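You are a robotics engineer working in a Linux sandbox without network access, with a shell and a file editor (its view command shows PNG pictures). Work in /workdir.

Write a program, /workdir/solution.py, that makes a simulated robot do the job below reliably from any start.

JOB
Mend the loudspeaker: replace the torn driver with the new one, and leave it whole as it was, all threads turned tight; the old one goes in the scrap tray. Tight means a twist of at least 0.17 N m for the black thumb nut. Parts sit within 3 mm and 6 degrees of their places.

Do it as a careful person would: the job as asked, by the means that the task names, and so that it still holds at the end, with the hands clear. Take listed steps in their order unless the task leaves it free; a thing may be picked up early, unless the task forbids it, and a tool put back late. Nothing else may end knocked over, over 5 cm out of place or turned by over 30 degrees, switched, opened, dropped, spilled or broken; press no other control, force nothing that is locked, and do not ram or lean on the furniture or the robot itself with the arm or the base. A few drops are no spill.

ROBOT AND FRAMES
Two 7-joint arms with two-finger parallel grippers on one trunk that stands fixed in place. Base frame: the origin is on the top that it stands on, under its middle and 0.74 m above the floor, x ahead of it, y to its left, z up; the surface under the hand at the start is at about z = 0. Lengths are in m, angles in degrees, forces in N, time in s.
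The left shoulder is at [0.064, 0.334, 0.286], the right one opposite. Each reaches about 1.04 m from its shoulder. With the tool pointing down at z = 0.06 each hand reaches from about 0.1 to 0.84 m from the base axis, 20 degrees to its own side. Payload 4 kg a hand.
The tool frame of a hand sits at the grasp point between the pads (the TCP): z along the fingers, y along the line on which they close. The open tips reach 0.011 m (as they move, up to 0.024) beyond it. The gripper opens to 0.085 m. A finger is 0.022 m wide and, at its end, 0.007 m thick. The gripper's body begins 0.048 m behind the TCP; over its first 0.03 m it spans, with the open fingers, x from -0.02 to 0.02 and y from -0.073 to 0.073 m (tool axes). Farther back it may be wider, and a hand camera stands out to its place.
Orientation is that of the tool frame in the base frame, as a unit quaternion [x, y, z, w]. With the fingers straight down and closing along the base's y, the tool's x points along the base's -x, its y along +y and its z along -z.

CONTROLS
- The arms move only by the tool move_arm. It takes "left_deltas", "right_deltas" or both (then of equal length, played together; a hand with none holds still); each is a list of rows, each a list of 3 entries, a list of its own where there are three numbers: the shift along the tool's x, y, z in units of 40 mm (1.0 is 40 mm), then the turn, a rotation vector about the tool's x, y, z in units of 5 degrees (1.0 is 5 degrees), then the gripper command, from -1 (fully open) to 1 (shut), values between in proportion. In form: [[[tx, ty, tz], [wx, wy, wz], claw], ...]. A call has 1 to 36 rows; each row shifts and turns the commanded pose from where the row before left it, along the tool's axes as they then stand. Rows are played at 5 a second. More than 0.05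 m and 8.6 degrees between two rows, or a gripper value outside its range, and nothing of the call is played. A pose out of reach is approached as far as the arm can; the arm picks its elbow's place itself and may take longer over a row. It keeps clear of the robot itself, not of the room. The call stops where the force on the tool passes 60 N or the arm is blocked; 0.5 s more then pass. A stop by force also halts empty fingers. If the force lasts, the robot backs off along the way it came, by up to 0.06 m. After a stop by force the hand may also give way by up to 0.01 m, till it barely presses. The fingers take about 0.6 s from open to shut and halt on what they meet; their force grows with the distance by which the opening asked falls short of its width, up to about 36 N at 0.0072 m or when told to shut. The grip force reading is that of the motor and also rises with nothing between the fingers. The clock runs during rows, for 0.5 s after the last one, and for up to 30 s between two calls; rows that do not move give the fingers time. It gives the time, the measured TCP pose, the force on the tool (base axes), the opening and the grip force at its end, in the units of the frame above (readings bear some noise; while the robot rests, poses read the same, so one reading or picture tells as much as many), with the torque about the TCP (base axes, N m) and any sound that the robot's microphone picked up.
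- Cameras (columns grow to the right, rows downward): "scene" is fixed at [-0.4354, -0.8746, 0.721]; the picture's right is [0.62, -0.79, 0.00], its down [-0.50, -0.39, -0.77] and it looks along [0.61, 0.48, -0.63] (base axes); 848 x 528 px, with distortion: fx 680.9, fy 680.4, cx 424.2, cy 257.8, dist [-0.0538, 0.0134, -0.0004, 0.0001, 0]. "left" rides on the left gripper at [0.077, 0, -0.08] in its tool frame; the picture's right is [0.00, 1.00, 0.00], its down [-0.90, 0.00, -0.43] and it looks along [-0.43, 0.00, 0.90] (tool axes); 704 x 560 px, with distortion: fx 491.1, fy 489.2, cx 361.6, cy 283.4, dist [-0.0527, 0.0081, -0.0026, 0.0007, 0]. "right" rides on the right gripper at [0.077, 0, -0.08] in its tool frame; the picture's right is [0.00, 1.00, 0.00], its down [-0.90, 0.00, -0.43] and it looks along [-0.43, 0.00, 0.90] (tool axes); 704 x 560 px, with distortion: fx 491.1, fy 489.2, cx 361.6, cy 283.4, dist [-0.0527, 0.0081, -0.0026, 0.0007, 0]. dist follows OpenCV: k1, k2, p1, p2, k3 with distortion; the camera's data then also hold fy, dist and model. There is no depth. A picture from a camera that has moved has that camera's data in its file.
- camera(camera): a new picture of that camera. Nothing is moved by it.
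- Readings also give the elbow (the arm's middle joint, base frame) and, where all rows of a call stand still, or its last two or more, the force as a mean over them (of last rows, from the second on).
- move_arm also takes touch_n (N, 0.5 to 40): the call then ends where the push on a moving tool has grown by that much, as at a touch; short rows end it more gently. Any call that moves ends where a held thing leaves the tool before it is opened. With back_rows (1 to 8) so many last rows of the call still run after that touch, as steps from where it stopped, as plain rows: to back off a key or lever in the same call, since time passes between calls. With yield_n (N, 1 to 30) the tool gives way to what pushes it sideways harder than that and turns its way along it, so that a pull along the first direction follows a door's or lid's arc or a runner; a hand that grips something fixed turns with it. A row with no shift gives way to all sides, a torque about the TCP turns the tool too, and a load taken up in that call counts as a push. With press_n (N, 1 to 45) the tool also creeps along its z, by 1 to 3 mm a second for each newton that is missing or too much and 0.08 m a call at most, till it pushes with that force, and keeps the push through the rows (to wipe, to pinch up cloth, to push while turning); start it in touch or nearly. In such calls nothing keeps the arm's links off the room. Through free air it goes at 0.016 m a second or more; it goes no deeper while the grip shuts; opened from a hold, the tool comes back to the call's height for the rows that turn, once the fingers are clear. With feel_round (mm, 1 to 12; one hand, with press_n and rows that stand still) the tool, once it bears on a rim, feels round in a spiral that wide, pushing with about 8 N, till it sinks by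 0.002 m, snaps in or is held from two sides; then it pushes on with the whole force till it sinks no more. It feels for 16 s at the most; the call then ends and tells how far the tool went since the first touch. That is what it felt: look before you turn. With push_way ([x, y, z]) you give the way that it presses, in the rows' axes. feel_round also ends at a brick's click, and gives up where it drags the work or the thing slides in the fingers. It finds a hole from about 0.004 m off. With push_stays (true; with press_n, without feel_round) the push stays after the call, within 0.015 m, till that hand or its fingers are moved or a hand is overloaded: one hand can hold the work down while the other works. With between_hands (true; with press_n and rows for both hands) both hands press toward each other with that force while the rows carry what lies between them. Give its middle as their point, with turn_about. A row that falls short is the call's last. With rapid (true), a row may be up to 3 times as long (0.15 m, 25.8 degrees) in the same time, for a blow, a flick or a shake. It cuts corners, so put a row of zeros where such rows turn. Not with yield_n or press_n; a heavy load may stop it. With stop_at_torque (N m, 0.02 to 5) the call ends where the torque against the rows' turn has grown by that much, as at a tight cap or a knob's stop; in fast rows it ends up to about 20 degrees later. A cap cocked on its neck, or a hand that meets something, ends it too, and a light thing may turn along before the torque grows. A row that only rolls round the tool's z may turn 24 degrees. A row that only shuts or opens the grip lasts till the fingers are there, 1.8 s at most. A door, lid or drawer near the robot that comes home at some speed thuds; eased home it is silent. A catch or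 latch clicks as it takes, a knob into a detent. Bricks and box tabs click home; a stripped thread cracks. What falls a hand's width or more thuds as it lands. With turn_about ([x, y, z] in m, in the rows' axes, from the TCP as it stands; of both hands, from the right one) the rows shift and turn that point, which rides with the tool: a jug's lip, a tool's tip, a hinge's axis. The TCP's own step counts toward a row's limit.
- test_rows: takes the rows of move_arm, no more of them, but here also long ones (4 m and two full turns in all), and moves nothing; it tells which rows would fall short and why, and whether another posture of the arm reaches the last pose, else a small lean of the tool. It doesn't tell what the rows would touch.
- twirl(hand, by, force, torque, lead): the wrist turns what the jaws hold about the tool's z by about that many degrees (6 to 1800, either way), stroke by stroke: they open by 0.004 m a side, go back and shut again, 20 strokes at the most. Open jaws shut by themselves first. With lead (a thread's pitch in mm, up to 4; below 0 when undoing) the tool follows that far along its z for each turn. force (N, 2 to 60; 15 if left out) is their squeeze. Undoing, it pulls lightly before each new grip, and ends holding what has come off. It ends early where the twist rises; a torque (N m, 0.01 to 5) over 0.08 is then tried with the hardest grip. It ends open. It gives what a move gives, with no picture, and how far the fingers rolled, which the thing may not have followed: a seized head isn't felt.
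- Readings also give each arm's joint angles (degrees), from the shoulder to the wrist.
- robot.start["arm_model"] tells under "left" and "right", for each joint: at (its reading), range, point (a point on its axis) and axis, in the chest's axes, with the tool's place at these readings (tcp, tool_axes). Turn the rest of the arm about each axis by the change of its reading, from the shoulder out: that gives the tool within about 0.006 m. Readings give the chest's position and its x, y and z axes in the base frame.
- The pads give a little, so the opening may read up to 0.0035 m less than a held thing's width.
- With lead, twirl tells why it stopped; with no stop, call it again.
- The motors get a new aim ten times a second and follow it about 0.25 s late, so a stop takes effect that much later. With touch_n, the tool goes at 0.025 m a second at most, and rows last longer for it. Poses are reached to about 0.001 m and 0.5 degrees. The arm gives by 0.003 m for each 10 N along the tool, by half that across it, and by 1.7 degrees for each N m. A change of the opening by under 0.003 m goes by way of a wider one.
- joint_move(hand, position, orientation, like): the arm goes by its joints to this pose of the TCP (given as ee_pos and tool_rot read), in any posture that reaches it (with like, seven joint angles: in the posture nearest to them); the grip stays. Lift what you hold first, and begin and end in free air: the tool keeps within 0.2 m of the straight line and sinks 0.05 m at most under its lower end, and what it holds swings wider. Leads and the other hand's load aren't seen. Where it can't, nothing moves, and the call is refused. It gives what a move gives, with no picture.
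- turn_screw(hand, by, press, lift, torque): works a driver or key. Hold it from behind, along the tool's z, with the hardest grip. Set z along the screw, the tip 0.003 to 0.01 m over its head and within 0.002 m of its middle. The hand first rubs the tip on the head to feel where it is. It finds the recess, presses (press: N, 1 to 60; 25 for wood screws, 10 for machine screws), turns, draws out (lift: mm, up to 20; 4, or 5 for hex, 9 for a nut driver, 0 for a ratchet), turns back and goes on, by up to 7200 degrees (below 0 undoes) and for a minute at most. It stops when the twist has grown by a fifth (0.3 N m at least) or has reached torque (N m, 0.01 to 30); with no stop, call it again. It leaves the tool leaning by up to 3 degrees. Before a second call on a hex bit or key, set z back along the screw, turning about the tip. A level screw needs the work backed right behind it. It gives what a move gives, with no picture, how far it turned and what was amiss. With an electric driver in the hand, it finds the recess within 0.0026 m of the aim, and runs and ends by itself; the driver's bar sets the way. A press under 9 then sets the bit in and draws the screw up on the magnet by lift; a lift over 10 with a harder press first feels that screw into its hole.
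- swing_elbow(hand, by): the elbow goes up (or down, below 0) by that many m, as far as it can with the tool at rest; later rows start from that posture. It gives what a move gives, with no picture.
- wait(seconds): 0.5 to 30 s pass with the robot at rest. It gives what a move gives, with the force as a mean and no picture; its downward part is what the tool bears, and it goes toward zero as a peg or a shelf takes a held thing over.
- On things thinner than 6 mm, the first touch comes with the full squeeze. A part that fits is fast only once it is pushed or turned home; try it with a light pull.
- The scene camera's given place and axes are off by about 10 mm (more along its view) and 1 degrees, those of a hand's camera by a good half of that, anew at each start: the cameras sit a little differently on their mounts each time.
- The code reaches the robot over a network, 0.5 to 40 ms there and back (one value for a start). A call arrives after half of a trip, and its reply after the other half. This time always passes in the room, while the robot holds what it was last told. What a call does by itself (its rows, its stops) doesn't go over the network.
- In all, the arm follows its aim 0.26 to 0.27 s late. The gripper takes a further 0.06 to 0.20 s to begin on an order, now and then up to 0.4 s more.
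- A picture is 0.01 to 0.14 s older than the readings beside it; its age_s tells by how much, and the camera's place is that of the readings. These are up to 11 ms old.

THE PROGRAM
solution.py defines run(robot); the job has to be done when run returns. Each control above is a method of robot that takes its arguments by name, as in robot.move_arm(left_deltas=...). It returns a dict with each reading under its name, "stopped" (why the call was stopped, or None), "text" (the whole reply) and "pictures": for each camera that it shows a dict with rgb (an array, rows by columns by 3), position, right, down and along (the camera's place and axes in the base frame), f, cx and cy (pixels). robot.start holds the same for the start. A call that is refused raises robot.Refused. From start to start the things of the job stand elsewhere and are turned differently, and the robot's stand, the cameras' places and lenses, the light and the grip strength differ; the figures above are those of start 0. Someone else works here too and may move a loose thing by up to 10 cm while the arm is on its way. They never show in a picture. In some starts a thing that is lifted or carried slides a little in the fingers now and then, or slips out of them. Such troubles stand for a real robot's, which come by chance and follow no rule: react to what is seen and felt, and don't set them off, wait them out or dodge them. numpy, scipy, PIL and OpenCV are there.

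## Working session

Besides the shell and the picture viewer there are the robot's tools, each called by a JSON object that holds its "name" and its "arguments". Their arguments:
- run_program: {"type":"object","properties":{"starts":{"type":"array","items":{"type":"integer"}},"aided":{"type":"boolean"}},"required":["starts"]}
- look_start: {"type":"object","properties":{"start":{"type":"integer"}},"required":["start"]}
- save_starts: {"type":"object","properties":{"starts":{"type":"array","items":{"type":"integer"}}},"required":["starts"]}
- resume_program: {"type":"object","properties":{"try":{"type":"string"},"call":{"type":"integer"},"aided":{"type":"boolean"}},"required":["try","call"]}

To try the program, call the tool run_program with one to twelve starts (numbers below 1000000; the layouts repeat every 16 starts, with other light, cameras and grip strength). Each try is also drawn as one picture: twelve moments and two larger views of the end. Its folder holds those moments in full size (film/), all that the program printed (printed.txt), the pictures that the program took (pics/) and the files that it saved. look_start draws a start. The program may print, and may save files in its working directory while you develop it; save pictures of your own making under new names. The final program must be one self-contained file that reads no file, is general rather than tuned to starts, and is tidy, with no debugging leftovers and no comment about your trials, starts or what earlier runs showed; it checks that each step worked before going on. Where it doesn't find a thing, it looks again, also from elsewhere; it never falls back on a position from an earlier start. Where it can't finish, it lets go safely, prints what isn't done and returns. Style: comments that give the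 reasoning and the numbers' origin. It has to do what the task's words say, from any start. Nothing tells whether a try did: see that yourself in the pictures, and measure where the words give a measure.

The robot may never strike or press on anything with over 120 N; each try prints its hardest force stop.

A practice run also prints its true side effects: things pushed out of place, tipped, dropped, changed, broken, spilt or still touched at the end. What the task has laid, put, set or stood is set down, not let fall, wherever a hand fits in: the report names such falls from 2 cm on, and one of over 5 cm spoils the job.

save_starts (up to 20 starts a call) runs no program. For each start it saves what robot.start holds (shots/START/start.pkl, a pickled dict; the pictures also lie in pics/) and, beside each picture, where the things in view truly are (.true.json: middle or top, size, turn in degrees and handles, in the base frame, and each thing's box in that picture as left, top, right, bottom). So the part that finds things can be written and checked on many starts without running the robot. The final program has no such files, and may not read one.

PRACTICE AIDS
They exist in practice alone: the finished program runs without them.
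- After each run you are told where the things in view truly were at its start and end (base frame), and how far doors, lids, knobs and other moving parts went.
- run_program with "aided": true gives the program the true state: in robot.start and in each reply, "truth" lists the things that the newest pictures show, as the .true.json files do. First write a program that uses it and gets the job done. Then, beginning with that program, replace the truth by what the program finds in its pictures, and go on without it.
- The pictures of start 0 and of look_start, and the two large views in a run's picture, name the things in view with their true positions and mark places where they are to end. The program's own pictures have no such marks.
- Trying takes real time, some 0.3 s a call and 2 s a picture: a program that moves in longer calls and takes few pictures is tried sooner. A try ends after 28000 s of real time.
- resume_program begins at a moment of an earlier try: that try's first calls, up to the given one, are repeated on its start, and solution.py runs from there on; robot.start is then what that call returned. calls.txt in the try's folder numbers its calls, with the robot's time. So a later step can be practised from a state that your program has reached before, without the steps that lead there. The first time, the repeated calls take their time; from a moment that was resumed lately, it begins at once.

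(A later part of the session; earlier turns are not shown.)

```bash
cd /workdir && cat dev/src/a_head.py dev/src/b_vision.py
```

```text
"""Mend the loudspeaker: swap its torn driver for the new one.

From the bottom up it is made of cabinet, driver, spacer ring, grille and three thumb nuts.
The nuts, the grille and the ring are parked on the table, the torn driver goes into the scrap
tray, and all is put together again round the new driver.

Lengths are in m and angles in degrees, in the robot's base frame. A tool pose is the row
(x, y, z, yaw, tilt), see down(). The parts' sizes were measured in close-up pictures.
"""
import re
from contextlib import suppress
from dataclasses import dataclass, replace
from functools import cached_property, partial
from itertools import islice, product

import cv2
import numpy as np
from scipy import ndimage
from scipy.optimize import least_squares
from scipy.spatial import cKDTree
from scipy.spatial.transform import Rotation

UP = np.array([0.0, 0.0, 1.0])


class Trouble(Exception):
    """A step did not work; the text says what was seen or felt."""


class Dropped(Trouble):
    """The fingers no longer hold their part."""


class Replan(Trouble):
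    """Nothing is amiss, but the plan no longer fits and has to be made anew."""


class NoWay(Trouble):
    """No pose is left that would do."""


# ---------------------------------------------------------------- geometry

def wrap(angle, period=360):
    return (angle + period / 2) % period - period / 2


def length(vectors):
    return np.linalg.norm(vectors, axis=-1)


def heading(angle):
    return np.stack([np.cos(np.radians(angle)), np.sin(np.radians(angle))], -1)


def bearing(vectors):
    return np.degrees(np.arctan2(vectors[..., 1], vectors[..., 0]))


def spin(yaw):
    return Rotation.from_euler("z", yaw, degrees=True).as_matrix()


def down(yaw, tilt=0.0):
    """Axes of a tool that points down with its camera towards yaw, tilted about the line on
    which the fingers close. Tilted so, the pads still lie flat on an upright round part."""
    angles = np.stack(np.broadcast_arrays(yaw, 180.0, tilt), -1)
    return Rotation.from_euler("ZXY", angles, degrees=True).as_matrix()


def circle(radius, z, at=(0, 0), count=48):
    return np.c_[np.add(at, radius * heading(np.arange(count) * 360 / count)), np.full(count, z)]


def drum(radius, low, high, at=(0, 0)):
    return np.r_[circle(radius, low, at), circle(radius, high, at)]


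def block(xs, ys, zs):
    return np.stack(np.meshgrid(xs, ys, zs, indexing="ij"), -1).reshape(-1, 3)


def rounded_box(half, height, radius):
    steps = np.linspace(0, 90, 4)
    corner = np.array([[*np.cos(np.radians(v)) * heading(u), np.sin(np.radians(v))]
                       for u in steps for v in steps])
    corner = corner * radius + np.array([half, half, height / 2]) - radius
    return np.concatenate([corner * s for s in block(*[(-1, 1)] * 3)]) + UP * height / 2


# ---------------------------------------------------------------- the things of the job

@dataclass(eq=False)
class Outline:
    """An edge that a thing shows: the rim of the union of some convex pieces, or (window) of
    what is seen through all of them. The picture's layer is higher inside if sign is 1,
    lower if it is -1, and either if it is 0."""
    pieces: list
    layer: str
    sign: int
    window: bool = False
    faint: int = 0    # so many of the first pieces hide the others' edge, but show none


ROLL = 90    # about its own axis, with which a leaning grille has two lugs down and none level


@dataclass(eq=False)
class Kind:
    """A sort of part in one way of resting, in a frame with z up at its foot, which is the
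    point of the ground under its waist."""
    outlines: list      # what it shows from above
    body: Outline       # all of it, as it shows from any side
    width: float        # of its waist, which is where it is gripped
    waist: float        # height of the waist's middle
    grip: float         # how high above its foot the finger ends grip it
    floor: float        # how low a tilted finger's corner may come there
    seat: float         # height of its foot in the loudspeaker
    entry: float        # height of its foot where it first could catch on the way in
    lies: float         # its lean when it lies on its side
    stages: tuple       # other leans at which it may be let go, to fall on its side or its foot
    period: float = 5   # of its yaw; a round part is the same at any
    flange: float = 0   # how much wider than its waist it is at its foot
    lean: float = 0     # of its axis towards x, if it has fallen over
    upright: object = None

    def __post_init__(self):
        points = np.concatenate(self.body.pieces)
        self.radius, self.height = length(points[:, :2]).max(), points[:, 2].max()
        self.upright = self.upright or self

    def leaning(self, lean):
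        """The same part with some lean; within 10 degrees it stands on its foot or its head."""
        kind, lean = self.upright, 180 if lean > 170 else lean
        if lean < 10:
            return kind
        axes = Rotation.from_euler("YZ", (lean, ROLL), degrees=True).as_matrix()
        pieces = [(piece - UP * kind.waist) @ axes.T for piece in kind.body.pieces]
        waist = -np.concatenate(pieces)[:, 2].min()
        body = replace(kind.body, pieces=[piece + UP * waist for piece in pieces])
        # A flange that is on top is what the fingers get, and from the side they may get it.
        grip = waist + (kind.waist - 0.002) * (kind.flange > 0 and lean > 135)
        return replace(kind, outlines=[body], body=body, width=kind.width + kind.flange, waist=waist,
                       grip=grip, floor=0.002, period=360 if lean < 180 else kind.period, lean=lean)

    def nearer_upright(self):
        """What a swing of the hand may make of a fallen part; it swings by 120 degrees at most."""
        leans = [lean for lean in (self.lies, *self.stages) if lean < self.lean - 20]
        return [self.leaning(lean) for lean in (0, *leans) if self.lean - lean <= 120]

    def placed(self, axes, foot):
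        return [piece @ axes.T + foot for piece in self.body.pieces]


CABINET_HALF, CABINET_TOP, STUD_TOP = 0.0651, 0.085, 0.102
STUDS = 0.044 * heading(np.array([90, 210, 330]))    # the terminals face the cabinet's -y
BOX = Outline([rounded_box(CABINET_HALF, CABINET_TOP, 0.0042)], "wood", 1)
TERMINALS = block((-0.03, 0.03), (-0.065, -0.085), (0.005, 0.045))
TRAY_HALF, TRAY_RIM, TRAY_FLOOR = np.array([0.07, 0.055]), 0.025, 0.004
TRAY = Outline([np.concatenate([circle(0.010, z, (TRAY_HALF - inset) * s[:2], 16)
                                for z, inset in ((0, 0.015), (TRAY_RIM, 0.010))
                                for s in block((-1, 1), (-1, 1), 0)])], "red", 1)

# The nut's seat is where it rests on the start of its thread; six turns of 1 mm take it home.
# The finger ends grip it 3 mm above the grille's top, over which they sweep as it turns.
NUT_TURNS, PITCH = 6, 0.001
KNOB = Outline([np.r_[circle(0.0081, 0), drum(0.0085, 0.0004, 0.021)], drum(0.0123, 0.021, 0.030)], "light", -1)
NUT = Kind([KNOB], KNOB, width=0.0245, waist=0.0255, grip=0.017, floor=0.017, seat=0.095, entry=STUD_TOP,
           lies=80, stages=(115,))
# A driver hangs in the cabinet's hole by its rim, which begins 26 mm above its foot.
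RIM = np.r_[drum(0.0248, 0.026, 0.0362), circle(0.024, 0.037)]
MAGNET = drum(0.0168, 0, 0.017)    # it mirrors the table
DRIVER = Kind([Outline([RIM], "light", -1),
               Outline([circle(0.0221, 0.037), circle(0.0204, 0.0319)], "light", 1, True)],
              Outline([MAGNET, np.r_[circle(0.0175, 0.017), circle(0.0205, 0.026)], RIM], "light", -1, faint=1),
              width=0.050, waist=0.031, grip=0.029, floor=0.0282, seat=0.059, entry=CABINET_TOP,
              lies=73, stages=(115,))
# The ring's lowest 4 mm sit inside the driver's rim: fingers that went lower would take both.
HOOP = np.r_[drum(0.02485, 0.0045, 0.0124), circle(0.02425, 0.013)]
RING = Kind([Outline([HOOP], "ruddy", 1),
             Outline([circle(0.01805, 0.0127), circle(0.0172, 0.0003)], "ruddy", -1, True)],
            Outline([drum(0.0217, 0, 0.0045), HOOP], "ruddy", 1),
            width=0.050, waist=0.0085, grip=0.0057, floor=0.002, seat=0.092, entry=0.096,
            lies=90, stages=(35, 78))
# The grille is a cup with three lugs and, on its top, 61 holes in rings of 1, 6, 12, 18, 24.
LUGS = Outline([drum(0.010, 0, 0.004, s) for s in STUDS]
               + [drum(0.0363, 0, 0.004), drum(0.0288, 0, 0.024)], "light", 0)
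GRILLE = Kind([LUGS], LUGS, width=0.0578, waist=0.016, grip=0.007, floor=0.0062, seat=CABINET_TOP, entry=STUD_TOP,
              lies=180, stages=(60,), period=120, flange=0.0148)
DOT_STEP = 0.00504
DOTS = np.concatenate([circle(DOT_STEP * k, GRILLE.height, count=max(1, 6 * k))
                       for k in range(5)]) @ spin(90).T


@dataclass(eq=False)
class Part:
    name: str
    kind: Kind
    socket: np.ndarray          # where its foot belongs, in the cabinet's frame
    mounted: bool = True
    foot: np.ndarray = None     # where it was last seen or set down; None in the hand
    yaw: float = 0.0
    last: np.ndarray = None     # where to begin looking for it if it is lost
    handled: bool = False       # only then may it have fallen
    examined: bool = False      # whether foot is what three close views have just agreed on
    shifts: int = 0             # how often it has been moved as it lies, and not stood up
    undone: float = 0.0         # how far a nut has been turned from tight

    def lose(self, last):
        self.mounted, self.examined, self.foot, self.last = False, False, None, last


# ---------------------------------------------------------------- pictures

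class Picture:
    """A picture with its camera. mount is the correction of a hand camera's seat: a shift
    and a rotation vector (radians) in the camera's axes."""

    def __init__(self, data, mount=np.zeros(6)):
        self.data = data
        self.size = np.array(data["rgb"].shape[1::-1])
        self.focal = np.array([data["f"], data.get("fy", data["f"])])
        self.middle = np.array([data["cx"], data["cy"]])
        self.dist = np.array(data.get("dist", np.zeros(5)), float)
        self.hidden = np.zeros(data["rgb"].shape[:2], np.uint8)
        self.remount(mount)

    def remount(self, mount):
        given = Rotation.from_matrix(np.c_[self.data["right"], self.data["down"], self.data["along"]])
        self.place = np.array(self.data["position"]) + given.apply(mount[:3])
        self.axes = (given * Rotation.from_rotvec(mount[3:])).as_matrix()

    def ideal(self, points):
        """Where points would show without the lens's distortion, in focal lengths."""
        seen = (points - self.place) @ self.axes
        return seen[..., :2] / np.maximum(seen[..., 2:], 0.005)

    def pixel(self, points):
        x, y = np.moveaxis(self.ideal(points), -1, 0)
        k1, k2, p1, p2, k3 = self.dist
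        r = np.minimum(x * x + y * y, 2)
        gain = 1 + r * (k1 + r * (k2 + r * k3))
        return self.middle + self.focal * np.stack(
            [x * gain + 2 * p1 * x * y + p2 * (r + 2 * x * x),
             y * gain + p1 * (r + 2 * y * y) + 2 * p2 * x * y], -1)

    def rays(self, pixels):
        matrix = np.r_[np.c_[np.diag(self.focal), self.middle], [UP]]
        ideal = cv2.undistortPoints(np.reshape(pixels, (-1, 1, 2)), matrix, self.dist)[:, 0]
        return np.c_[ideal, np.ones(len(ideal))] @ self.axes.T

    def sample(self, image, points, outside=0.0):
        """The image's values where points show, and outside where they are not in view."""
        pixels = np.rint(self.pixel(points))
        inside = ((pixels >= 3) & (pixels < self.size - 3)).all(-1)
        column, row = np.moveaxis(np.clip(pixels, 0, self.size - 1).astype(int), -1, 0)
        return np.where(inside & (self.hidden[row, column] == 0), image[row, column], outside)

    def shows(self, points):
        return self.sample(self.hidden, points, 1) == 0

    def cover(self, pieces):
        """The pixels taken up by convex pieces, with a seam of 3 px for blur."""
        mask = np.zeros_like(self.hidden)
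        for piece in pieces:
            ahead = piece[(piece - self.place) @ self.axes[:, 2] > 0.01]
            if len(ahead):
                corners = np.clip(self.pixel(ahead), -5000, 5000).astype(np.int32)
                cv2.fillConvexPoly(mask, cv2.convexHull(corners), 1)
        return cv2.dilate(mask, np.ones((7, 7), np.uint8))

    @cached_property
    def layers(self):
        """Ratios of colours, which shade and exposure leave alone, and the brightness. Blur
        shifts an edge in a ratio, but not in light and ruddy, which share a smooth scale."""
        r, g, b = cv2.split(cv2.GaussianBlur(self.data["rgb"].astype(np.float32), (0, 0), 0.8))
        grey = (r + g + b) / 3
        scale = cv2.GaussianBlur(grey, (0, 0), 8) + 10
        warm, red = (r - b) / (r + b + 20), (r - g) / (r + g + 20)
        return {"warm": warm, "red": red, "grey": grey,
                "wood": warm - 3 * np.maximum(red - 0.5 * warm - 0.04, 0),    # warm, but not red
                "light": grey / scale, "ruddy": (r - 1.3 * g) / scale}

    # Under any of the lights, (warm, red) is about (0.35, 0.14) for the cabinet's wood,
    # (0.5, 0.08) for the new cone and (0.58, 0.53) for tray and ring; greys stay under 0.15.
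    @cached_property
    def wood(self):
        warm, red = self.layers["warm"], self.layers["red"]
        return (warm > 0.2) & (red > 0.27 * warm) & (red < 0.62 * warm)

    @cached_property
    def yellow(self):
        return (self.layers["warm"] > 0.33) & (self.layers["red"] < 0.29 * self.layers["warm"])

    @cached_property
    def red(self):
        return self.layers["red"] > 0.33

    def darkness(self, span):
        """How much darker a pixel is than what lies round it, for spots under span px."""
        grey = self.layers["grey"]
        return 1 - grey / (2 + cv2.morphologyEx(grey, cv2.MORPH_CLOSE, np.ones((span, span), np.uint8)))

    @cached_property
    def dots(self):
        """The middles of all small, dark, roundish spots."""
        _, _, stats, middles = cv2.connectedComponentsWithStats((self.darkness(23) > 0.35).astype(np.uint8))
        area = stats[:, cv2.CC_STAT_AREA]
        box = stats[:, cv2.CC_STAT_WIDTH] * stats[:, cv2.CC_STAT_HEIGHT]
        return middles[(area > 8) & (area < 350) & (area > 0.6 * box)]

    @cached_property
    def smooth(self):
        """Pixels without pattern or edge: the table has neither, floor and print have."""
        rough = cv2.GaussianBlur(np.abs(cv2.Laplacian(self.layers["light"], -1, ksize=3)), (0, 0), 2)
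        return rough < max(0.05, 2 * np.percentile(rough, 20))

    @cached_property
    def tone(self):
        return cv2.GaussianBlur(self.layers["warm"], (0, 0), 2)

    def table(self, tone):
        """Pixels of bare table, whose warmth in this camera is tone. Paper, wall and robot
        are warmer by about 0.06; shadows take away less than half of the light."""
        mask = self.smooth & (np.abs(self.tone - tone) < 0.032) & (self.hidden == 0)
< truncated lines 326-353 >
...apart, in the thing's frame, with their normals."""
    placed = [piece @ axes.T + foot for piece in outline.pieces]
    rims = [silhouette(picture, piece) for piece in placed]
    points, normals = [], []
    for own, (first, second, normal) in list(enumerate(rims))[outline.faint:]:
        ideal = picture.ideal(placed[own])
        run = np.r_[0, np.cumsum(length(ideal[second] - ideal[first]) * picture.focal[0] + 1e-9)]
        marks = np.arange(0, run[-1], max(4, run[-1] / 400))
        side = np.searchsorted(run, marks, "right") - 1
        part = ((marks - run[side]) / np.diff(run)[side])[:, None]
        local = outline.pieces[own][first[side]] * (1 - part) + outline.pieces[own][second[side]] * part
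        seen = picture.ideal(local @ axes.T + foot)
        keep = np.ones(len(local), bool)
        for other, (corners, _, outward) in enumerate(rims):
            if other != own:
                beyond = ((seen[:, None] - picture.ideal(placed[other][corners])) * outward).sum(-1)
                beyond = beyond.max(1) * picture.focal[0]
                keep &= beyond < -1 if outline.window else beyond > 1
        points.append(local[keep])
        normals.append(normal[side][keep])
    return np.concatenate(points), np.concatenate(normals)


def edge_offsets(picture, outline, pixels, normals, reach):
    """How far out along each normal the picture has its edge (px); nan where it has none."""
    if not len(pixels):
        return np.zeros(0)
    steps = np.arange(-reach - 3, reach + 3.1, 0.5)
    lines = (pixels[:, None] + normals[:, None] * steps[:, None]).astype(np.float32)
    values = cv2.remap(picture.layers[outline.layer], lines[..., 0], lines[..., 1],
                       cv2.INTER_LINEAR, borderMode=cv2.BORDER_REPLICATE)
    fall = -2 * ndimage.gaussian_filter1d(values, 1.5, axis=1, order=1)
    fall = outline.sign * fall if outline.sign else np.abs(fall)
    peak = (fall >= np.roll(fall, 1, 1)) & (fall >= np.roll(fall, -1, 1)) & (np.abs(steps) <= reach)
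    # Of two edges the nearer one is liked better. Grain alone stays under 0.015 a pixel.
    merit = np.where(peak & (fall > 0.018), fall * (1 - 0.4 * (steps / reach) ** 2), 0)
    best = np.clip(merit.argmax(1), 1, len(steps) - 2)
    before, at, after = (fall[np.arange(len(best)), best + k] for k in (-1, 0, 1))
    offsets = steps[best] + 0.25 * (before - after) / np.minimum(before - 2 * at + after, -1e-9)
    return np.where(merit.max(1) > 0, offsets, np.nan)


FITS = 0.65    # a part's outlines have a share of about 0.95 on it, and under 0.5 elsewhere


def fit(pictures, outlines, place, guess, leeway, reach=14):
    """Lay outlines onto the edges of some pictures. place(values) gives the thing's axes and
    foot; the values stay within about leeway of guess. Returns them and the share of an
    outline's visible points that lie on an edge (0 if hardly any are visible), as a mean."""
    guess, leeway = np.array(guess, float), np.array(leeway, float)
    scaled, units = np.zeros(len(guess)), np.eye(len(guess))

    def measure(span):
        (axes, foot), *nudged = (place(guess + (scaled + nudge) * leeway) for nudge in (0, *(0.01 * units)))
        for picture, outline in product(pictures, outlines):
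            points, normals = rim_points(picture, outline, axes, foot)
            visible = picture.shows(points @ axes.T + foot)
            points, normals = points[visible], normals[visible]
            pixels = picture.pixel(points @ axes.T + foot)
            slope = [((picture.pixel(points @ a.T + f) - pixels) * normals).sum(1) / 0.01 for a, f in nudged]
            yield np.transpose(slope), edge_offsets(picture, outline, pixels, normals, span)

    for span in (reach, reach, reach / 2, 4, 3):
        slope, offsets = map(np.concatenate, zip(*measure(span)))
        slope, offsets = slope[~np.isnan(offsets)], offsets[~np.isnan(offsets)]
        step = np.zeros(len(guess))
        for scale in np.geomspace(span, span / 4, 5):    # points far off the rest fade out
            weight = 1 / (1 + ((offsets - slope @ step) / scale) ** 2) ** 2
            step = np.linalg.solve((slope.T * weight) @ slope + units, (slope.T * weight) @ offsets - scaled)
        scaled = scaled + step
    shares = [np.mean(np.abs(offsets) < 1.5) if len(offsets) > 5 else 0.0 for _, offsets in measure(3)]
    return guess + scaled * leeway, np.mean(shares)


def upright_at(z):
    """place() for an upright thing with its foot at height z; the values are x, y, and if
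    wanted the yaw and a rise."""
    return lambda values: (spin(sum(values[2:3])), np.array([*values[:2], z + sum(values[3:])]))


def match_dots(picture, axes, foot, reach):
    """Find the grille's holes within reach of where a pose has them. Returns the grille's
    shift and turn in that pose's frame, and the matched DOTS with their pixels; or None."""
    if len(picture.dots) < 30:
        return None
    eye, rays = (picture.place - foot) @ axes, picture.rays(picture.dots) @ axes
    spots = (eye + rays * (GRILLE.height - eye[2]) / rays[:, 2:])[:, :2]
    tree, best = cKDTree(spots), None
    pattern = np.c_[DOTS[:, :2], np.ones(len(DOTS))]
    crowded = tree.query_ball_point(spots, 4.6 * DOT_STEP, return_length=True) >= 30
    # Any hole may pass for the middle one, so the true middle must get its chance to outdo it.
    for middle in spots[crowded & (length(spots) < reach + 4 * DOT_STEP)]:
        # Round the middle hole lies a hexagon, which gives the scale and the turn.
        gaps, nearest = tree.query(middle, 7)
        six = np.exp(6j * np.radians(bearing(spots[nearest[1:]] - middle))).sum()
        turn, scale = np.degrees(np.angle(six)) / 6 - 30, gaps[1:].mean() / DOT_STEP
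        turn = wrap(turn, 60)
        if not 0.8 < scale < 1.2:
            continue
        mapping = np.r_[scale * spin(turn)[:2, :2].T, [middle]]
        for count in (19, 37, 61, 61):
            gaps, nearest = tree.query(pattern[:count] @ mapping)
            hit = np.flatnonzero(gaps < 0.0011)
            if len(hit) < 10:
                break
            mapping = np.linalg.lstsq(pattern[hit], spots[nearest[hit]], rcond=None)[0]
        if len(hit) >= (34 if best is None else len(best[2]) + 1):
            best = middle, turn, DOTS[hit], picture.dots[nearest[hit]]
    return best if best is not None and length(best[0]) < reach else None


def fit_dots(picture, place, guess, leeway, points, pixels):
    def errors(scaled):
        axes, foot = place(guess + scaled * leeway)
        return np.r_[(picture.pixel(points @ axes.T + foot) - pixels).ravel(), scaled]
    return guess + least_squares(errors, np.zeros(len(guess)), loss="soft_l1").x * leeway


def peaks(grid, rich, size, least):
    """The places of a grid, size apart and the best first, at which rich is over least."""
    found = []
    while rich.max() > least and len(found) < 20:
        apart = length(grid - grid[rich.argmax()])
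        found.append(grid[(apart < 0.7 * size) & (rich > 0.9 * rich.max())].mean(0))
        rich = rich * (apart >= size)
    return found


def seeds(picture, image, z, size, near, reach, least, allowed=lambda points: True):
    """Places within reach of near where a patch of that size at height z is rich in image."""
    line = np.arange(-reach - size, reach + size, size / 6)
    grid = block(near[0] + line, near[1] + line, z)
    rich = ndimage.uniform_filter(picture.sample(image, grid).reshape(len(line), -1), 5).ravel()
    rich *= (length(grid[:, :2] - near[:2]) < reach) * allowed(grid)
    return [spot[:2] for spot in peaks(grid, rich, size, least)]


def beside(picture, outline, axes, foot, distance):
    """Points that show that far outside an outline (inside, if distance is below 0)."""
    points, normals = rim_points(picture, outline, axes, foot)
    keep = slice(None, None, max(1, len(points) // 40))
    return points[keep] @ axes.T + foot + distance * normals[keep] @ picture.axes[:, :2].T


def find_boxes(picture, outline, colour, table, near, reach, period):
    """Cabinets or trays within reach of near, as (score, (x, y, yaw)), the best first. The
    colour must fill the outline, and round it must be table: that rules out the leaflet's
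    drawings and the wooden table next door. period is the shape's symmetry."""
    found = []
    shifts = block(*[np.arange(-0.06, 0.061, 0.006)] * 2, 0)[:, None]
    around = table.astype(np.float32) - colour
    for seed in seeds(picture, colour, 0.7 * outline.pieces[0][:, 2].max(), 0.1, near, reach, 0.25):
        best = (0, None)
        seam = max(0.011, 9 * length(picture.place - np.r_[seed, 0]) / picture.focal[0])
        for yaw in range(0, period, 10):
            inner, outer = (beside(picture, outline, spin(yaw), np.r_[seed, 0], d) for d in (-0.007, seam))
            score = (np.maximum(picture.sample(around, outer + shifts, 0.3).mean(1), 0)
                     * picture.sample(colour, inner + shifts, 0.3).mean(1))
            if score.max() > best[0]:
                best = score.max(), np.r_[seed + shifts[score.argmax(), 0, :2], yaw]
        if best[0] > 0.2:
            found.append(best)
    found.sort(key=lambda item: -item[0])
    return [(score, pose) for k, (score, pose) in enumerate(found)
            if all(length(pose[:2] - other[:2]) > 0.12 for _, other in found[:k])]


def yellow_cones(picture, table, near, reach):
    """Feet of what may be the new driver; unlike those in the leaflet it has table round it."""
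    return [np.r_[spot, 0] for spot in seeds(picture, picture.yellow, 0.032, 0.036, near, reach, 0.3)
            if picture.sample(table, circle(0.055, 0, spot), 0.5).mean() > 0.3]


def fit_part(picture, kind, foot, yaw=0.0, reach=14):
    """The foot and yaw of a part close to foot and yaw, and how well it fits there (to 1)."""
    if kind is GRILLE:
        match = match_dots(picture, spin(yaw), foot, reach * 0.0006)
        if match is None:
            return foot, yaw, 0.0
        guess = np.r_[foot[:2] + spin(yaw)[:2, :2] @ match[0], yaw + match[1]]
        values = fit_dots(picture, upright_at(foot[2]), guess, np.array([0.01, 0.01, 10]), *match[2:])
        # The holes repeat every 60 degrees and the lugs every 120: see which way these lie.
        turns = (0, -60 * np.sign(match[1] or 1))
        lugs = [fit([picture], [LUGS], upright_at(foot[2]), values + (0, 0, turn), (1e-5, 1e-5, 0.01), 4)[1]
                for turn in turns]
        return np.r_[values[:2], foot[2]], values[2] + turns[int(lugs[1] > lugs[0] + 0.08)], 1.0
    values, share = fit([picture], kind.outlines, upright_at(foot[2]), np.r_[foot[:2], yaw],
                        (0.01, 0.01, 20 if kind.period > 5 else 1e-6), reach)
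    return np.r_[values[:2], foot[2]], values[2], share


def sightings(pictures, images, size, spot):
    """Points near spot, at any height up to the nuts' tops, where pictures from different
    sides agree that a thing of that size is rich in their images."""
    line = np.arange(-0.045, 0.046, 0.003)
    grid = block(spot[0] + line, spot[1] + line, np.arange(0.006, 0.14, 0.004))
    votes = []
    for picture, image in zip(pictures, images):
        pixels = int(0.9 * size * picture.focal[0] / length(picture.place - spot))
        votes.append(picture.sample(cv2.blur(image.astype(np.float32), (pixels, pixels)), grid, 0.2))
    return peaks(grid, np.mean(votes, 0), size, 0.25)[:2]


def tumbling(start, middle):
    """place() for a part whose axes are near those of the rotation start. The values are the
    place of the point of its z axis at height middle, and a rotation vector."""
    def place(values):
        axes = (start * Rotation.from_rotvec(values[3:], degrees=True)).as_matrix()
        return axes, values[:3] - axes @ UP * middle
    return place


def tumbles(pictures, kind, point, leans):
    """Try a part's outline on its foot, on its head and at some leans, at all yaws and at small
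    shifts about a point. Returns (share of it on sharp edges, place(), its values) for each turn,
    the best first. Across 4 mm a shadow changes the light by under 0.05, an edge by 0.25 or more."""
    line, body, found = np.linspace(-0.42, 0.42, 17) * kind.width, kind.body, []
    shifts = block(line, line, line[::2] if len(pictures) > 1 else 0)
    middle = np.concatenate(body.pieces[body.faint:])[:, 2].mean()
    images = [np.where(picture.hidden, np.nan, picture.layers[body.layer]) for picture in pictures]
    moves = [np.float32(picture.pixel(point + shifts[:, None]) - picture.pixel(point)) for picture in pictures]
    periods = {lean: kind.leaning(lean).period for lean in (0, 180, *leans)}
    for angles in [(yaw, lean, ROLL) for lean, end in periods.items() for yaw in range(0, end, max(end // 18, 5))]:
        place, share = tumbling(Rotation.from_euler("ZYZ", angles, degrees=True), middle), 0
        for picture, image, move in zip(pictures, images, moves):
            seams = (beside(picture, body, *place(np.r_[point, 0, 0, 0]), out) for out in (-0.002, 0.002))
            inner, outer = (cv2.remap(image, np.float32(picture.pixel(seam)) + move, None, cv2.INTER_NEAREST,
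                                      borderValue=np.nan) for seam in seams)
            step = body.sign * (inner - outer) if body.sign else np.abs(inner - outer)
            share += np.nan_to_num(np.clip((step - 0.05) / 0.2, 0, 1), nan=0.25).mean(1) / len(pictures)
        found.append((share.max(), place, np.r_[point + shifts[share.argmax()], 0, 0, 0]))
    return sorted(found, key=lambda item: -item[0])


def fit_fallen(pictures, kind, point):
    """The ways in which a part may rest about some point, each as its foot, its yaw, how well
    it fits, and its kind."""
    def rest(axes, foot, share):
        leaning = kind.leaning(np.degrees(np.arccos(np.clip(axes[2, 2], -1, 1))))
        yaw = bearing(axes[:, {0: 0, 180: 1}.get(leaning.lean, 2)])
        return foot + axes[:, 2] * kind.waist - UP * leaning.waist, yaw, share, leaning

    for picture in pictures * (kind is GRILLE):    # if its holes show, their spacing tells how high it lies
        match = match_dots(picture, np.eye(3), point - UP * kind.waist, 0.05)
        if match is not None:
            place, guess = tumbling(Rotation.identity(), kind.waist), np.r_[point + np.r_[match[0], 0], 0, 0, match[1]]
            foot, yaw, share, leaning = rest(*place(fit_dots(
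                picture, place, guess, np.array([0.03, 0.03, 0.03, 15, 15, 10]), *match[2:])), 1.0)
            yield *((foot, yaw, share) if leaning.lean else fit_part(picture, kind, foot, yaw)), leaning
    leeway = (0.005, 0.005, 0.005, 15, 15, 15 if kind.period > 5 else 1e-6)
    for _, place, guess in tumbles(pictures, kind, point, (25, 50, 77, 103, 130, 155))[:10]:
        values, share = fit(pictures, [kind.body], place, guess, leeway, 8)
        if kind is not GRILLE or place(values)[0][2, 2] < 0.85:    # nearer upright, its holes show
            yield rest(*place(values), share)
```

```bash
cd /workdir && sed -n 108,145p dev/src/b_vision.py; cat dev/src/c_arm.py
```

```text
        return cv2.GaussianBlur(self.layers["warm"], (0, 0), 2)

    def table(self, tone):
        """Pixels of bare table, whose warmth in this camera is tone. Paper, wall and robot
        are warmer by about 0.06; shadows take away less than half of the light."""
        mask = self.smooth & (np.abs(self.tone - tone) < 0.032) & (self.hidden == 0)
        if not mask.any():
            return mask
        shade = self.layers["grey"] / np.median(self.layers["grey"][mask])
        return mask & (shade > 0.55) & (shade < 1.5)


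def table_tone(pictures, probes):
    """The table's warmth, from probes most of which lie on it. It is the bluest thing there."""
    values = np.concatenate([p.sample(np.where(p.smooth & (p.layers["grey"] > 45), p.tone, np.nan),
                                      probes, np.nan) for p in pictures])
    values = values[values < 0.15]
    if len(values) < 20:
        return None
    return np.median(values[np.abs(values - np.percentile(values, 20)) < 0.025])


def silhouette(picture, piece):
    """A convex piece's rim as the camera sees it: its corners, those that follow them, and
    the outward normals in the picture."""
    ideal = picture.ideal(piece)
    first = cv2.convexHull(ideal.astype(np.float32), returnPoints=False)[:, 0]
    second = np.roll(first, -1)
    along = ideal[second] - ideal[first]
    return first, second, along[:, ::-1] * (1, -1) / (length(along)[:, None] + 1e-12)


def rim_points(picture, outline, axes, foot):
    """Points on an outline, 4 px apart, in the thing's frame, with their normals."""
    placed = [piece @ axes.T + foot for piece in outline.pieces]
    rims = [silhouette(picture, piece) for piece in placed]
    points, normals = [], []
    for own, (first, second, normal) in list(enumerate(rims))[outline.faint:]:
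# ---------------------------------------------------------------- the arms

# Link lengths are those of robot.start["arm_model"]. The elbow folds till the wrist is 0.243
# from the shoulder and stretches till it is 0.735; a few mm of that are left unused.
SHOULDER_Z, UPPER_ARM, FOREARM, HAND = 0.2858, 0.4208, 0.3143, 0.3095
NEAREST, FARTHEST = 0.250, 0.730
COLUMNS = {"left": np.array([0.06, 0.33]), "right": np.array([0.06, -0.33])}
CAMERA = np.array([0.077, 0, -0.0795])
CAMERA_AXES = np.array([[0, -0.903, -0.43], [1, 0, 0], [0, -0.43, 0.903]])
# Radii of balls that hold an arm: four each along upper arm, forearm and hand, and the camera.
BALLS = np.array([46, 46, 46, 70, 46, 46, 46, 50, 50, 60, 75, 60, 40]) / 1000
FULL_OPENING, FINGER_HALF = 0.085, 0.011
SPARE = 0.012    # how much wider than a part the fingers open for it
ROW_TURN = 8.0   # a row may turn the tool by 8.6 degrees
STEEP = 40       # tilts beyond this are only for standing up a fallen part


def finger_end(opening):
    """How far the finger ends stand beyond the TCP; they swing on links of 57 mm."""
    return np.sqrt(0.0571 ** 2 - (opening / 2 - 0.0049) ** 2) - 0.0334


def hand_pieces(opening):
    """The hand as convex pieces in the tool frame; the two fingers come first."""
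    end, inner, knuckle = finger_end(opening), opening / 2, 0.0635 + 0.13 * opening
    across = np.linspace(-FINGER_HALF, FINGER_HALF, 5)
    finger = np.concatenate([block(across, (inner, inner + thick), end - up) for up, thick in
                             ((0, 0.007), (0.007, 0.0075), (0.015, 0.0115), (0.026, 0.014), (0.038, 0.014))])
    # A link's outer face gets points 1 cm apart, so that no corner of a thing passes between.
    links = np.concatenate([block(np.linspace(-half, half, 5), out, z) for half, out, z in
                            np.linspace((0.014, inner + 0.027, end - 0.04), (0.02, knuckle, -0.05), 5)]
                           + [block((-0.014, 0.014), inner - 0.004, end - 0.04),
                              block((-0.02, 0.02), 0.01, -0.05), block((-0.02, 0.02), (0.01, knuckle), -0.085)])
    body = np.r_[block((0.065, 0.1), (-0.02, 0, 0.02), (-0.08, -0.115)),   # the camera
                 block(-0.058, (-0.025, 0.025), (-0.085, -0.122)),         # the cable box
                 block(0.085, (-0.047, 0, 0.047), (-0.145, -0.17)),        # the wrist's own camera
                 np.concatenate([circle(0.046, -up, count=8) for up in (0.1, 0.17, 0.24, HAND)])]
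    return [finger, finger * (1, -1, 1), links, links * (1, -1, 1), body]


def placed(points, poses):
    """Points of the tool frame in the base frame, for each of some poses."""
    return np.einsum("pij,nj->pni", down(poses[:, 3], poses[:, 4]), points) + poses[:, None, :3]


def raised(pose, by):
    return pose + np.array([0, 0, by, 0, 0])


def poses_with(point, at, yaw, tilt):
    """The poses that bring a point of the tool frame to at."""
    yaw, tilt = np.broadcast_arrays(np.atleast_1d(yaw), tilt)
    return np.c_[at - (down(yaw, tilt) @ np.asarray(point)[..., None])[..., 0], yaw, tilt]


@dataclass
class Hold:
    """How a part sits in the fingers: its foot in the tool frame, the tool's tilt at which it
    rests as its kind does, and its yaw less the tool's."""
    part: Part
    kind: Kind
    foot: np.ndarray
    tilt: float
    turn: float
    sunk: float = 0.0    # how much deeper than planned it sits
    sure: bool = True    # False if it was not recognised in the last picture

    @classmethod
    def planned(cls, part, tilt, turn=0.0):
        """A tilted finger's corner dips, so it grips higher; but at least the part's top 5 mm.
        A fallen part is gripped 5 mm within the finger ends, and nearer to that corner instead."""
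        kind, (level, slope) = part.kind, heading(tilt)
        bite = min(0.005, kind.grip - 0.003) if kind.lean else 0
        lack = max(kind.floor + bite * level + FINGER_HALF * abs(slope) - kind.grip, 0)
        aside, higher = (-lack / slope, 0) if kind.lean and lack else (0, min(lack, kind.height - 0.005 - kind.grip))
        end = np.array([aside, 0, finger_end(kind.width) - bite])
        return cls(part, kind, end - down(0, tilt).T @ UP * (kind.grip + higher), tilt, turn)

    def swung(self, kind):
        """The same grip on a fallen part, swung about the line on which the fingers close."""
        tilt = self.tilt + (self.kind.lean - kind.lean) * np.sign(heading(self.turn)[0])
        waist = self.foot + self.axes() @ UP * self.kind.waist
        return Hold(self.part, kind, waist - down(0, tilt).T @ UP * kind.waist, tilt, self.turn + ROLL * (not kind.lean))

    def lowest(self):
        """The height of the fingers' lowest corner above the part's foot."""
        return ((hand_pieces(self.kind.width)[0] - self.foot) @ self.axes())[:, 2].min()

    def axes(self):
        return down(0, self.tilt).T @ spin(self.turn)

    def poses(self, foot, yaw):
        return poses_with(self.foot, foot, yaw, self.tilt)

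    def hover(self, poses, foot):
        """The poses from which a part is looked at: with the fingers well above it, and over the
        cabinet high enough for it to pass the nuts, whose tops are at 0.125 at the most."""
        return raised(poses, max(0.035, self.kind.height - self.lowest() + 0.012, (0.13 - foot[2]) * (foot[2] > 0.04)))

    def points(self):
        kind = self.kind
        return drum(kind.radius, 0, kind.height)[::4] @ self.axes().T + self.foot


def fit_hold(picture, hold, tool, place):
    """Correct a hold by a picture of the fingers; False if the part isn't seen in them."""
    kind = hold.kind
    middle = UP * kind.grip    # if it turns in the fingers, it does so about this point

    def pose(values):
        axes = tool @ down(0, values[3]).T @ spin(values[4])
        return axes, place + tool @ values[:3] - axes @ middle

    guess = np.r_[hold.foot + hold.axes() @ middle, hold.tilt, hold.turn]
    # A nut's outline tells its tilt from its distance too poorly for both to be left open.
    loose = np.array([0.003, 0.0005, 0.003, 0.7 if kind is NUT else 2, 3 if kind is GRILLE else 1e-6])
    best, share = None, 0
    if kind is GRILLE:
        match = match_dots(picture, *pose(guess), 0.015)
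        if match is not None:
            best, share = fit_dots(picture, pose, guess, loose, *match[2:]), 1
    else:
        for z, x, _ in block((0, 0.004, -0.004, 0.008), (0, 0.004, -0.004), 0):    # it may have slid
            values, fits = fit([picture], kind.outlines, pose, guess + (x, 0, z, 0, 0), loose, 10)
            if fits > share + 0.05:
                best, share = values, fits
            if share > 0.8:
                break
    if share < FITS:
        return False
    hold.tilt, hold.turn = best[3:]
    hold.foot = best[:3] - hold.axes() @ middle
    hold.sunk = max(Hold.planned(hold.part, hold.tilt).lowest() - hold.lowest(), 0)
    return True


class Arm:
    """One arm. The robot takes steps from the pose that it was last told, which it does not
    report; aim is the estimate of it, kept true by the readings after each free move."""

    def __init__(self, robot, side):
        self.robot, self.side, self.column = robot, side, COLUMNS[side]
        self.hand = 1 if side == "right" else -1    # the arms' joints turn in mirror image
        self.mount = np.zeros(6)                    # the camera's true seat, once measured
        self.tone = None                            # the table's warmth in that camera
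        self.bias = np.zeros(3)                     # what the hand's place is more than it reads
        self.hold = None
        self.refused = []                           # poses that are out of reach for now
        self.blocked = []                           # poses that it met something on the way to
        self.read(robot.start)
        self.opening = min(self.width, FULL_OPENING)
        self.resync()

    def read(self, reply):
        self.place = np.array(reply[self.side + "_ee_pos"]) + self.bias
        self.axes = Rotation.from_quat(reply[self.side + "_tool_rot"]).as_matrix()
        self.width = reply[self.side + "_gripper_width"]
        self.joints = np.array(reply[self.side + "_joint angles"])
        self.elbow = np.array(reply[self.side + "_elbow"])
        self.force = np.array(reply[self.side + "_ft_force"])
        self.torque = reply[self.side + "_wrist_torque"][2]

    def read_camera(self, data):
        """The hand's place reads up to 1.5 mm off, alike for all poses near each other, but the
        place that comes with its camera's picture does not."""
        seen = np.c_[data["right"], data["down"], data["along"]] @ CAMERA_AXES.T
        self.axes = Rotation.from_matrix(seen).as_matrix()
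        change = data["position"] - self.axes @ CAMERA - self.place
        self.bias, self.place, self.aim = self.bias + change, self.place + change, (self.aim[0] + change, self.aim[1])

    def measured(self):
        """The pose as read; of its yaws, 360 apart, the one that fits the last joint."""
        rough = bearing(self.place[:2] - self.column) + self.hand * self.joints[6]
        yaw = rough + wrap(bearing(self.axes[:, 1]) + 90 - rough)
        return np.r_[self.place, yaw, np.degrees(np.arctan2(self.axes[:2, 2] @ heading(yaw), -self.axes[2, 2]))]

    def resync(self):
        self.pose, self.aim, self.trust = self.measured(), (self.place, self.axes), 1.0

    def outward(self, poses):
        return bearing(poses[..., :2] - self.column)

    def unwound(self, poses):
        """The same poses with the yaws that the last joint reaches from its middle."""
        poses = np.array(poses, float)
        poses[..., 3] = self.outward(poses) + wrap(poses[..., 3] - self.outward(poses))
        return poses

    def links(self, poses):
        """Shoulder, elbow (on top), wrist and TCP for each pose."""
        shoulder = np.r_[self.column, SHOULDER_Z]
        reach = poses[:, :3] - HAND * down(poses[:, 3], poses[:, 4])[:, :, 2] - shoulder
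        span, out = length(reach), length(reach[:, :2])
        lift = np.arctan2(reach[:, 2], out) + np.arccos(np.clip(
            (span ** 2 + UPPER_ARM ** 2 - FOREARM ** 2) / (2 * span * UPPER_ARM), -1, 1))
        elbow = UPPER_ARM * np.c_[reach[:, :2] * (np.cos(lift) / out)[:, None], np.sin(lift)]
        return np.stack([0 * reach, elbow, reach, poses[:, :3] - shoulder], 1) + shoulder

    def bones(self, poses):
        """For each pose, the middles of BALLS."""
        links, share = self.links(poses), np.linspace(0.25, 1, 4)[:, None]
        along = links[:, :-1, None] * (1 - share) + links[:, 1:, None] * share
        return np.concatenate([along.reshape(len(poses), 12, 3), placed(CAMERA[None] - UP * 0.03, poses)], 1)

    def strain(self, poses):
        """0 for poses that are easy for the arm, about 1 near its limits and inf beyond."""
        shoulder, elbow, wrist, tcp = np.moveaxis(self.links(poses), 1, 0)
        span = length(wrist - shoulder)
        bend = np.degrees(np.arccos(np.clip(((wrist - elbow) * (tcp - wrist)).sum(1) / FOREARM / HAND, -1, 1)))
        roll = np.abs(wrap(poses[:, 3] - self.outward(poses)))
        sideways = np.abs(((tcp - wrist)[:, :2] * heading(self.outward(wrist) + 90)).sum(1)) / HAND
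        cost = (np.maximum(0.30 - span, 0) / 0.05 + np.maximum(span - 0.705, 0) / 0.025
                + np.maximum(25 - bend, 0) / 15 + (roll / 190) ** 4 + (poses[:, 4] / 30) ** 2)
        # The wrist bends by 117 degrees at most and rolls by 175, some of which a tilt uses up.
        # The arm swings its elbow far out for a hand that leans sideways by over 37 degrees,
        # or by over 12 if it is steep, since on the way there the wrist is straight for a moment.
        able = ((span > NEAREST) & (span < FARTHEST) & (bend > 10) & (bend < 112)
                & (sideways < np.where(poses[:, 4] > STEEP, 0.2, 0.61))
                & (roll < 161 - np.abs(poses[:, 4])) & (np.abs(self.outward(poses)) < 150))
        for shunned, price in ((self.refused, 5), (self.blocked, np.inf)):
            for pose in shunned:
                apart = length(np.c_[(poses - pose)[:, :3] / 0.06, wrap((poses - pose)[:, 3:]) / (40, 12)])
                cost += np.where(apart < 0.1, price, 0) + 3 * np.exp(-apart ** 2)
        return np.where(able, cost, np.inf)

    def refuse(self, poses, reason):
        self.refused += poses
        raise Replan(reason)

    def effort(self, poses):
        return 2 * length(poses[:, :3] - self.pose[:3]) + np.abs(poses[:, 3] - self.pose[3]) / 400

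    def within_reach(self, poses):
        """The poses, raised or lowered as far as the elbow's range asks."""
        wrist = self.links(poses)[:, 2]
        out, high = length(wrist[:, :2] - self.column), wrist[:, 2] - SHOULDER_Z
        lowest = np.where(out < NEAREST + 0.01, np.sqrt(np.maximum((NEAREST + 0.01) ** 2 - out ** 2, 0)), -1)
        highest = np.sqrt(np.maximum((FARTHEST - 0.001) ** 2 - out ** 2, 0))
        return poses + np.outer(np.clip(high, lowest, highest) - high, np.eye(5)[2])

    def rows(self, poses, most=np.inf):
        """What a row would have to turn by more than most is left to the rows after it."""
        rows, (place, axes) = [], self.aim
        claw = float(np.clip(1 - 2 * self.opening / FULL_OPENING, -1, 1))
        for pose in poses:
            turn = Rotation.from_matrix(axes.T @ down(pose[3], pose[4])).as_rotvec(degrees=True)
            turn /= max(length(turn) / most, 1)
            rows.append([np.round(axes.T @ (pose[:3] - place) / 0.04, 6).tolist(),
                         np.round(turn / 5, 6).tolist(), claw])
            place, axes = pose[:3], axes @ Rotation.from_rotvec(turn, degrees=True).as_matrix()
        return rows

    def first_short(self, poses):
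        """The number of the first pose that the robot says it would not reach, or None."""
        reply = self.robot.test_rows(**{self.side + "_deltas": self.rows(poses)})
        short = re.search(r"fall short\D*(\d+)", reply["text"])
        return int(short.group(1)) - 1 if short else None

    def play(self, poses, **options):
        """One row for each pose. True if the touch or torque that options ask for ended it."""
        for first in range(0, len(poses), 36):
            chunk = poses[first:first + 36]
            reply = self.robot.move_arm(**{self.side + "_deltas": self.rows(chunk, 8.55)}, **options)
            self.read(reply)
            if reply["stopped"]:
                self.resync()
                if "left the tool" in reply["stopped"]:
                    raise Dropped("it left the fingers")
                if "asked" not in reply["stopped"] and "feel_round" not in options:
                    self.blocked.append(self.pose)
                    raise Trouble(reply["stopped"])
                if "touch_n" in options:    # the aim stays on the rows' line, which is upright
                    self.pose = np.r_[chunk[-1][:2], self.place[2], chunk[-1][3:]]
                    self.aim = self.pose[:3], down(*self.pose[3:])
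                return True
            self.pose = np.array(chunk[-1])
            self.aim = self.pose[:3], down(*self.pose[3:])
        return False

    def astray(self):
        """Whether the hand is farther from its aim than loads and the last mm explain."""
        return (length(self.place - self.aim[0]) > 0.007
                or Rotation.from_matrix(self.aim[1].T @ self.axes).magnitude() > np.radians(3))

    def steps(self, corners, step, turn=ROW_TURN):
        """Poses through some corners; the first one only takes up the error of the aim."""
        poses, last = [self.pose], self.pose
        for corner in corners:
            change = corner - last
            count = int(max(length(change[:3]) / step, length(change[3:]) / turn) - 1e-6) + 1
            poses += [last + change * (k + 1) / count for k in range(count)]
            last = corner
        return poses

    def move(self, *corners, step=0.04):
        """Go through free air, and rest long enough for a sharp, true picture."""
        self.play(self.steps(corners, step) + [corners[-1]] * 2)
        if self.astray():
            self.play([corners[-1]] * 4)
        if self.astray() and length(self.force) < 8:    # nothing holds it, so the aim may be wrong
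            self.resync()
            self.play(self.steps(corners[-1:], 0.01) + [corners[-1]] * 2)
        if self.astray():
            self.resync()
            raise Trouble(f"the {self.side} arm fell short")
        # Each move ends a fresh half mm off, so a reading counts fully only after a stop.
        place, axes = self.aim
        error = Rotation.from_matrix(axes.T @ self.axes).as_rotvec()
        self.aim = (place + self.trust * (self.place - place),
                    axes @ Rotation.from_rotvec(self.trust * error).as_matrix())
        self.trust = max(0.3, self.trust / (1 + self.trust))

    def creep(self, z, step=0.0012, force=3.0):
        """Go straight up or down to height z; True if the tool met something on the way.
        A stop comes 0.26 s late, so rows of 1.2 mm add some 5 N to the force."""
        return self.play(self.steps([raised(self.pose, z - self.pose[2])], step), touch_n=force)

    def feel_round(self):
        """Press lightly down and circle, till what bears on a rim sinks into its hole."""
        self.play([self.pose] * 2, press_n=5, feel_round=4, push_way=(-UP @ self.aim[1]).tolist())
        self.resync()

    def twist(self):
        """The torque about the upright. A reading scatters by 0.025 N m, so one that may be
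        more than scatter is checked by five more."""
        readings = [self.torque]
        while len(readings) < 6 and abs(readings[0]) > 0.08:
            self.read(self.robot.wait(seconds=0.5))
            readings.append(self.torque)
        return abs(np.mean(readings))

    def grip(self, opening):
        if abs(opening - self.opening) > 1e-4:
            self.opening = opening
            self.aim, aim = (self.pose[:3], down(*self.pose[3:])), self.aim
            self.play([self.pose])    # a row of zeros lasts till the fingers are there
            self.aim = aim

    def grips(self, kind):
        return self.opening == 0 and kind.upright.width - 0.004 < self.width < kind.width + 0.003

    def raise_elbow(self, drift):
        """An elbow that has drifted sideways sweeps over things; on top it is out of the way."""
        if length(self.elbow - self.links(self.pose[None])[0, 1]) > drift:
            self.read(self.robot.swing_elbow(hand=self.side, by=0.4))
            self.resync()

    def standing(self, radius, angle, z):
        """Poses with the hand upright and the wrist unrolled, by their place round the column."""
        radius, angle, z = np.broadcast_arrays(radius, angle, z)
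        return np.c_[self.column + radius[:, None] * heading(angle), z, angle, 0 * z]

    def untwist(self):
        """Turn the first and the third joint against each other, which moves only the upright
        upper arm, till the third is at its middle."""
        self.read(self.robot.joint_move(
            hand=self.side, position=(self.place - self.bias).tolist(),
            orientation=Rotation.from_matrix(self.axes).as_quat().tolist(),
            like=[self.hand * float(self.outward(self.pose)), 0, 0, 90, 0, 90, 0]))
        self.resync()

    def covers(self):
        """The arm's links as convex pieces, to be left out of other cameras' pictures."""
        joints = [np.r_[self.column, 0.06], np.r_[self.column, SHOULDER_Z], self.elbow,
                  self.place - HAND * self.axes[:, 2], self.place - 0.08 * self.axes[:, 2]]
        ball = np.concatenate([circle(np.cos(a), np.sin(a), count=10) for a in np.radians([-60, -20, 20, 60])])
        return [np.r_[a + radius * ball, b + radius * ball]
                for a, b, radius in zip(joints, joints[1:], (0.06, 0.075, 0.07, 0.09))]
```

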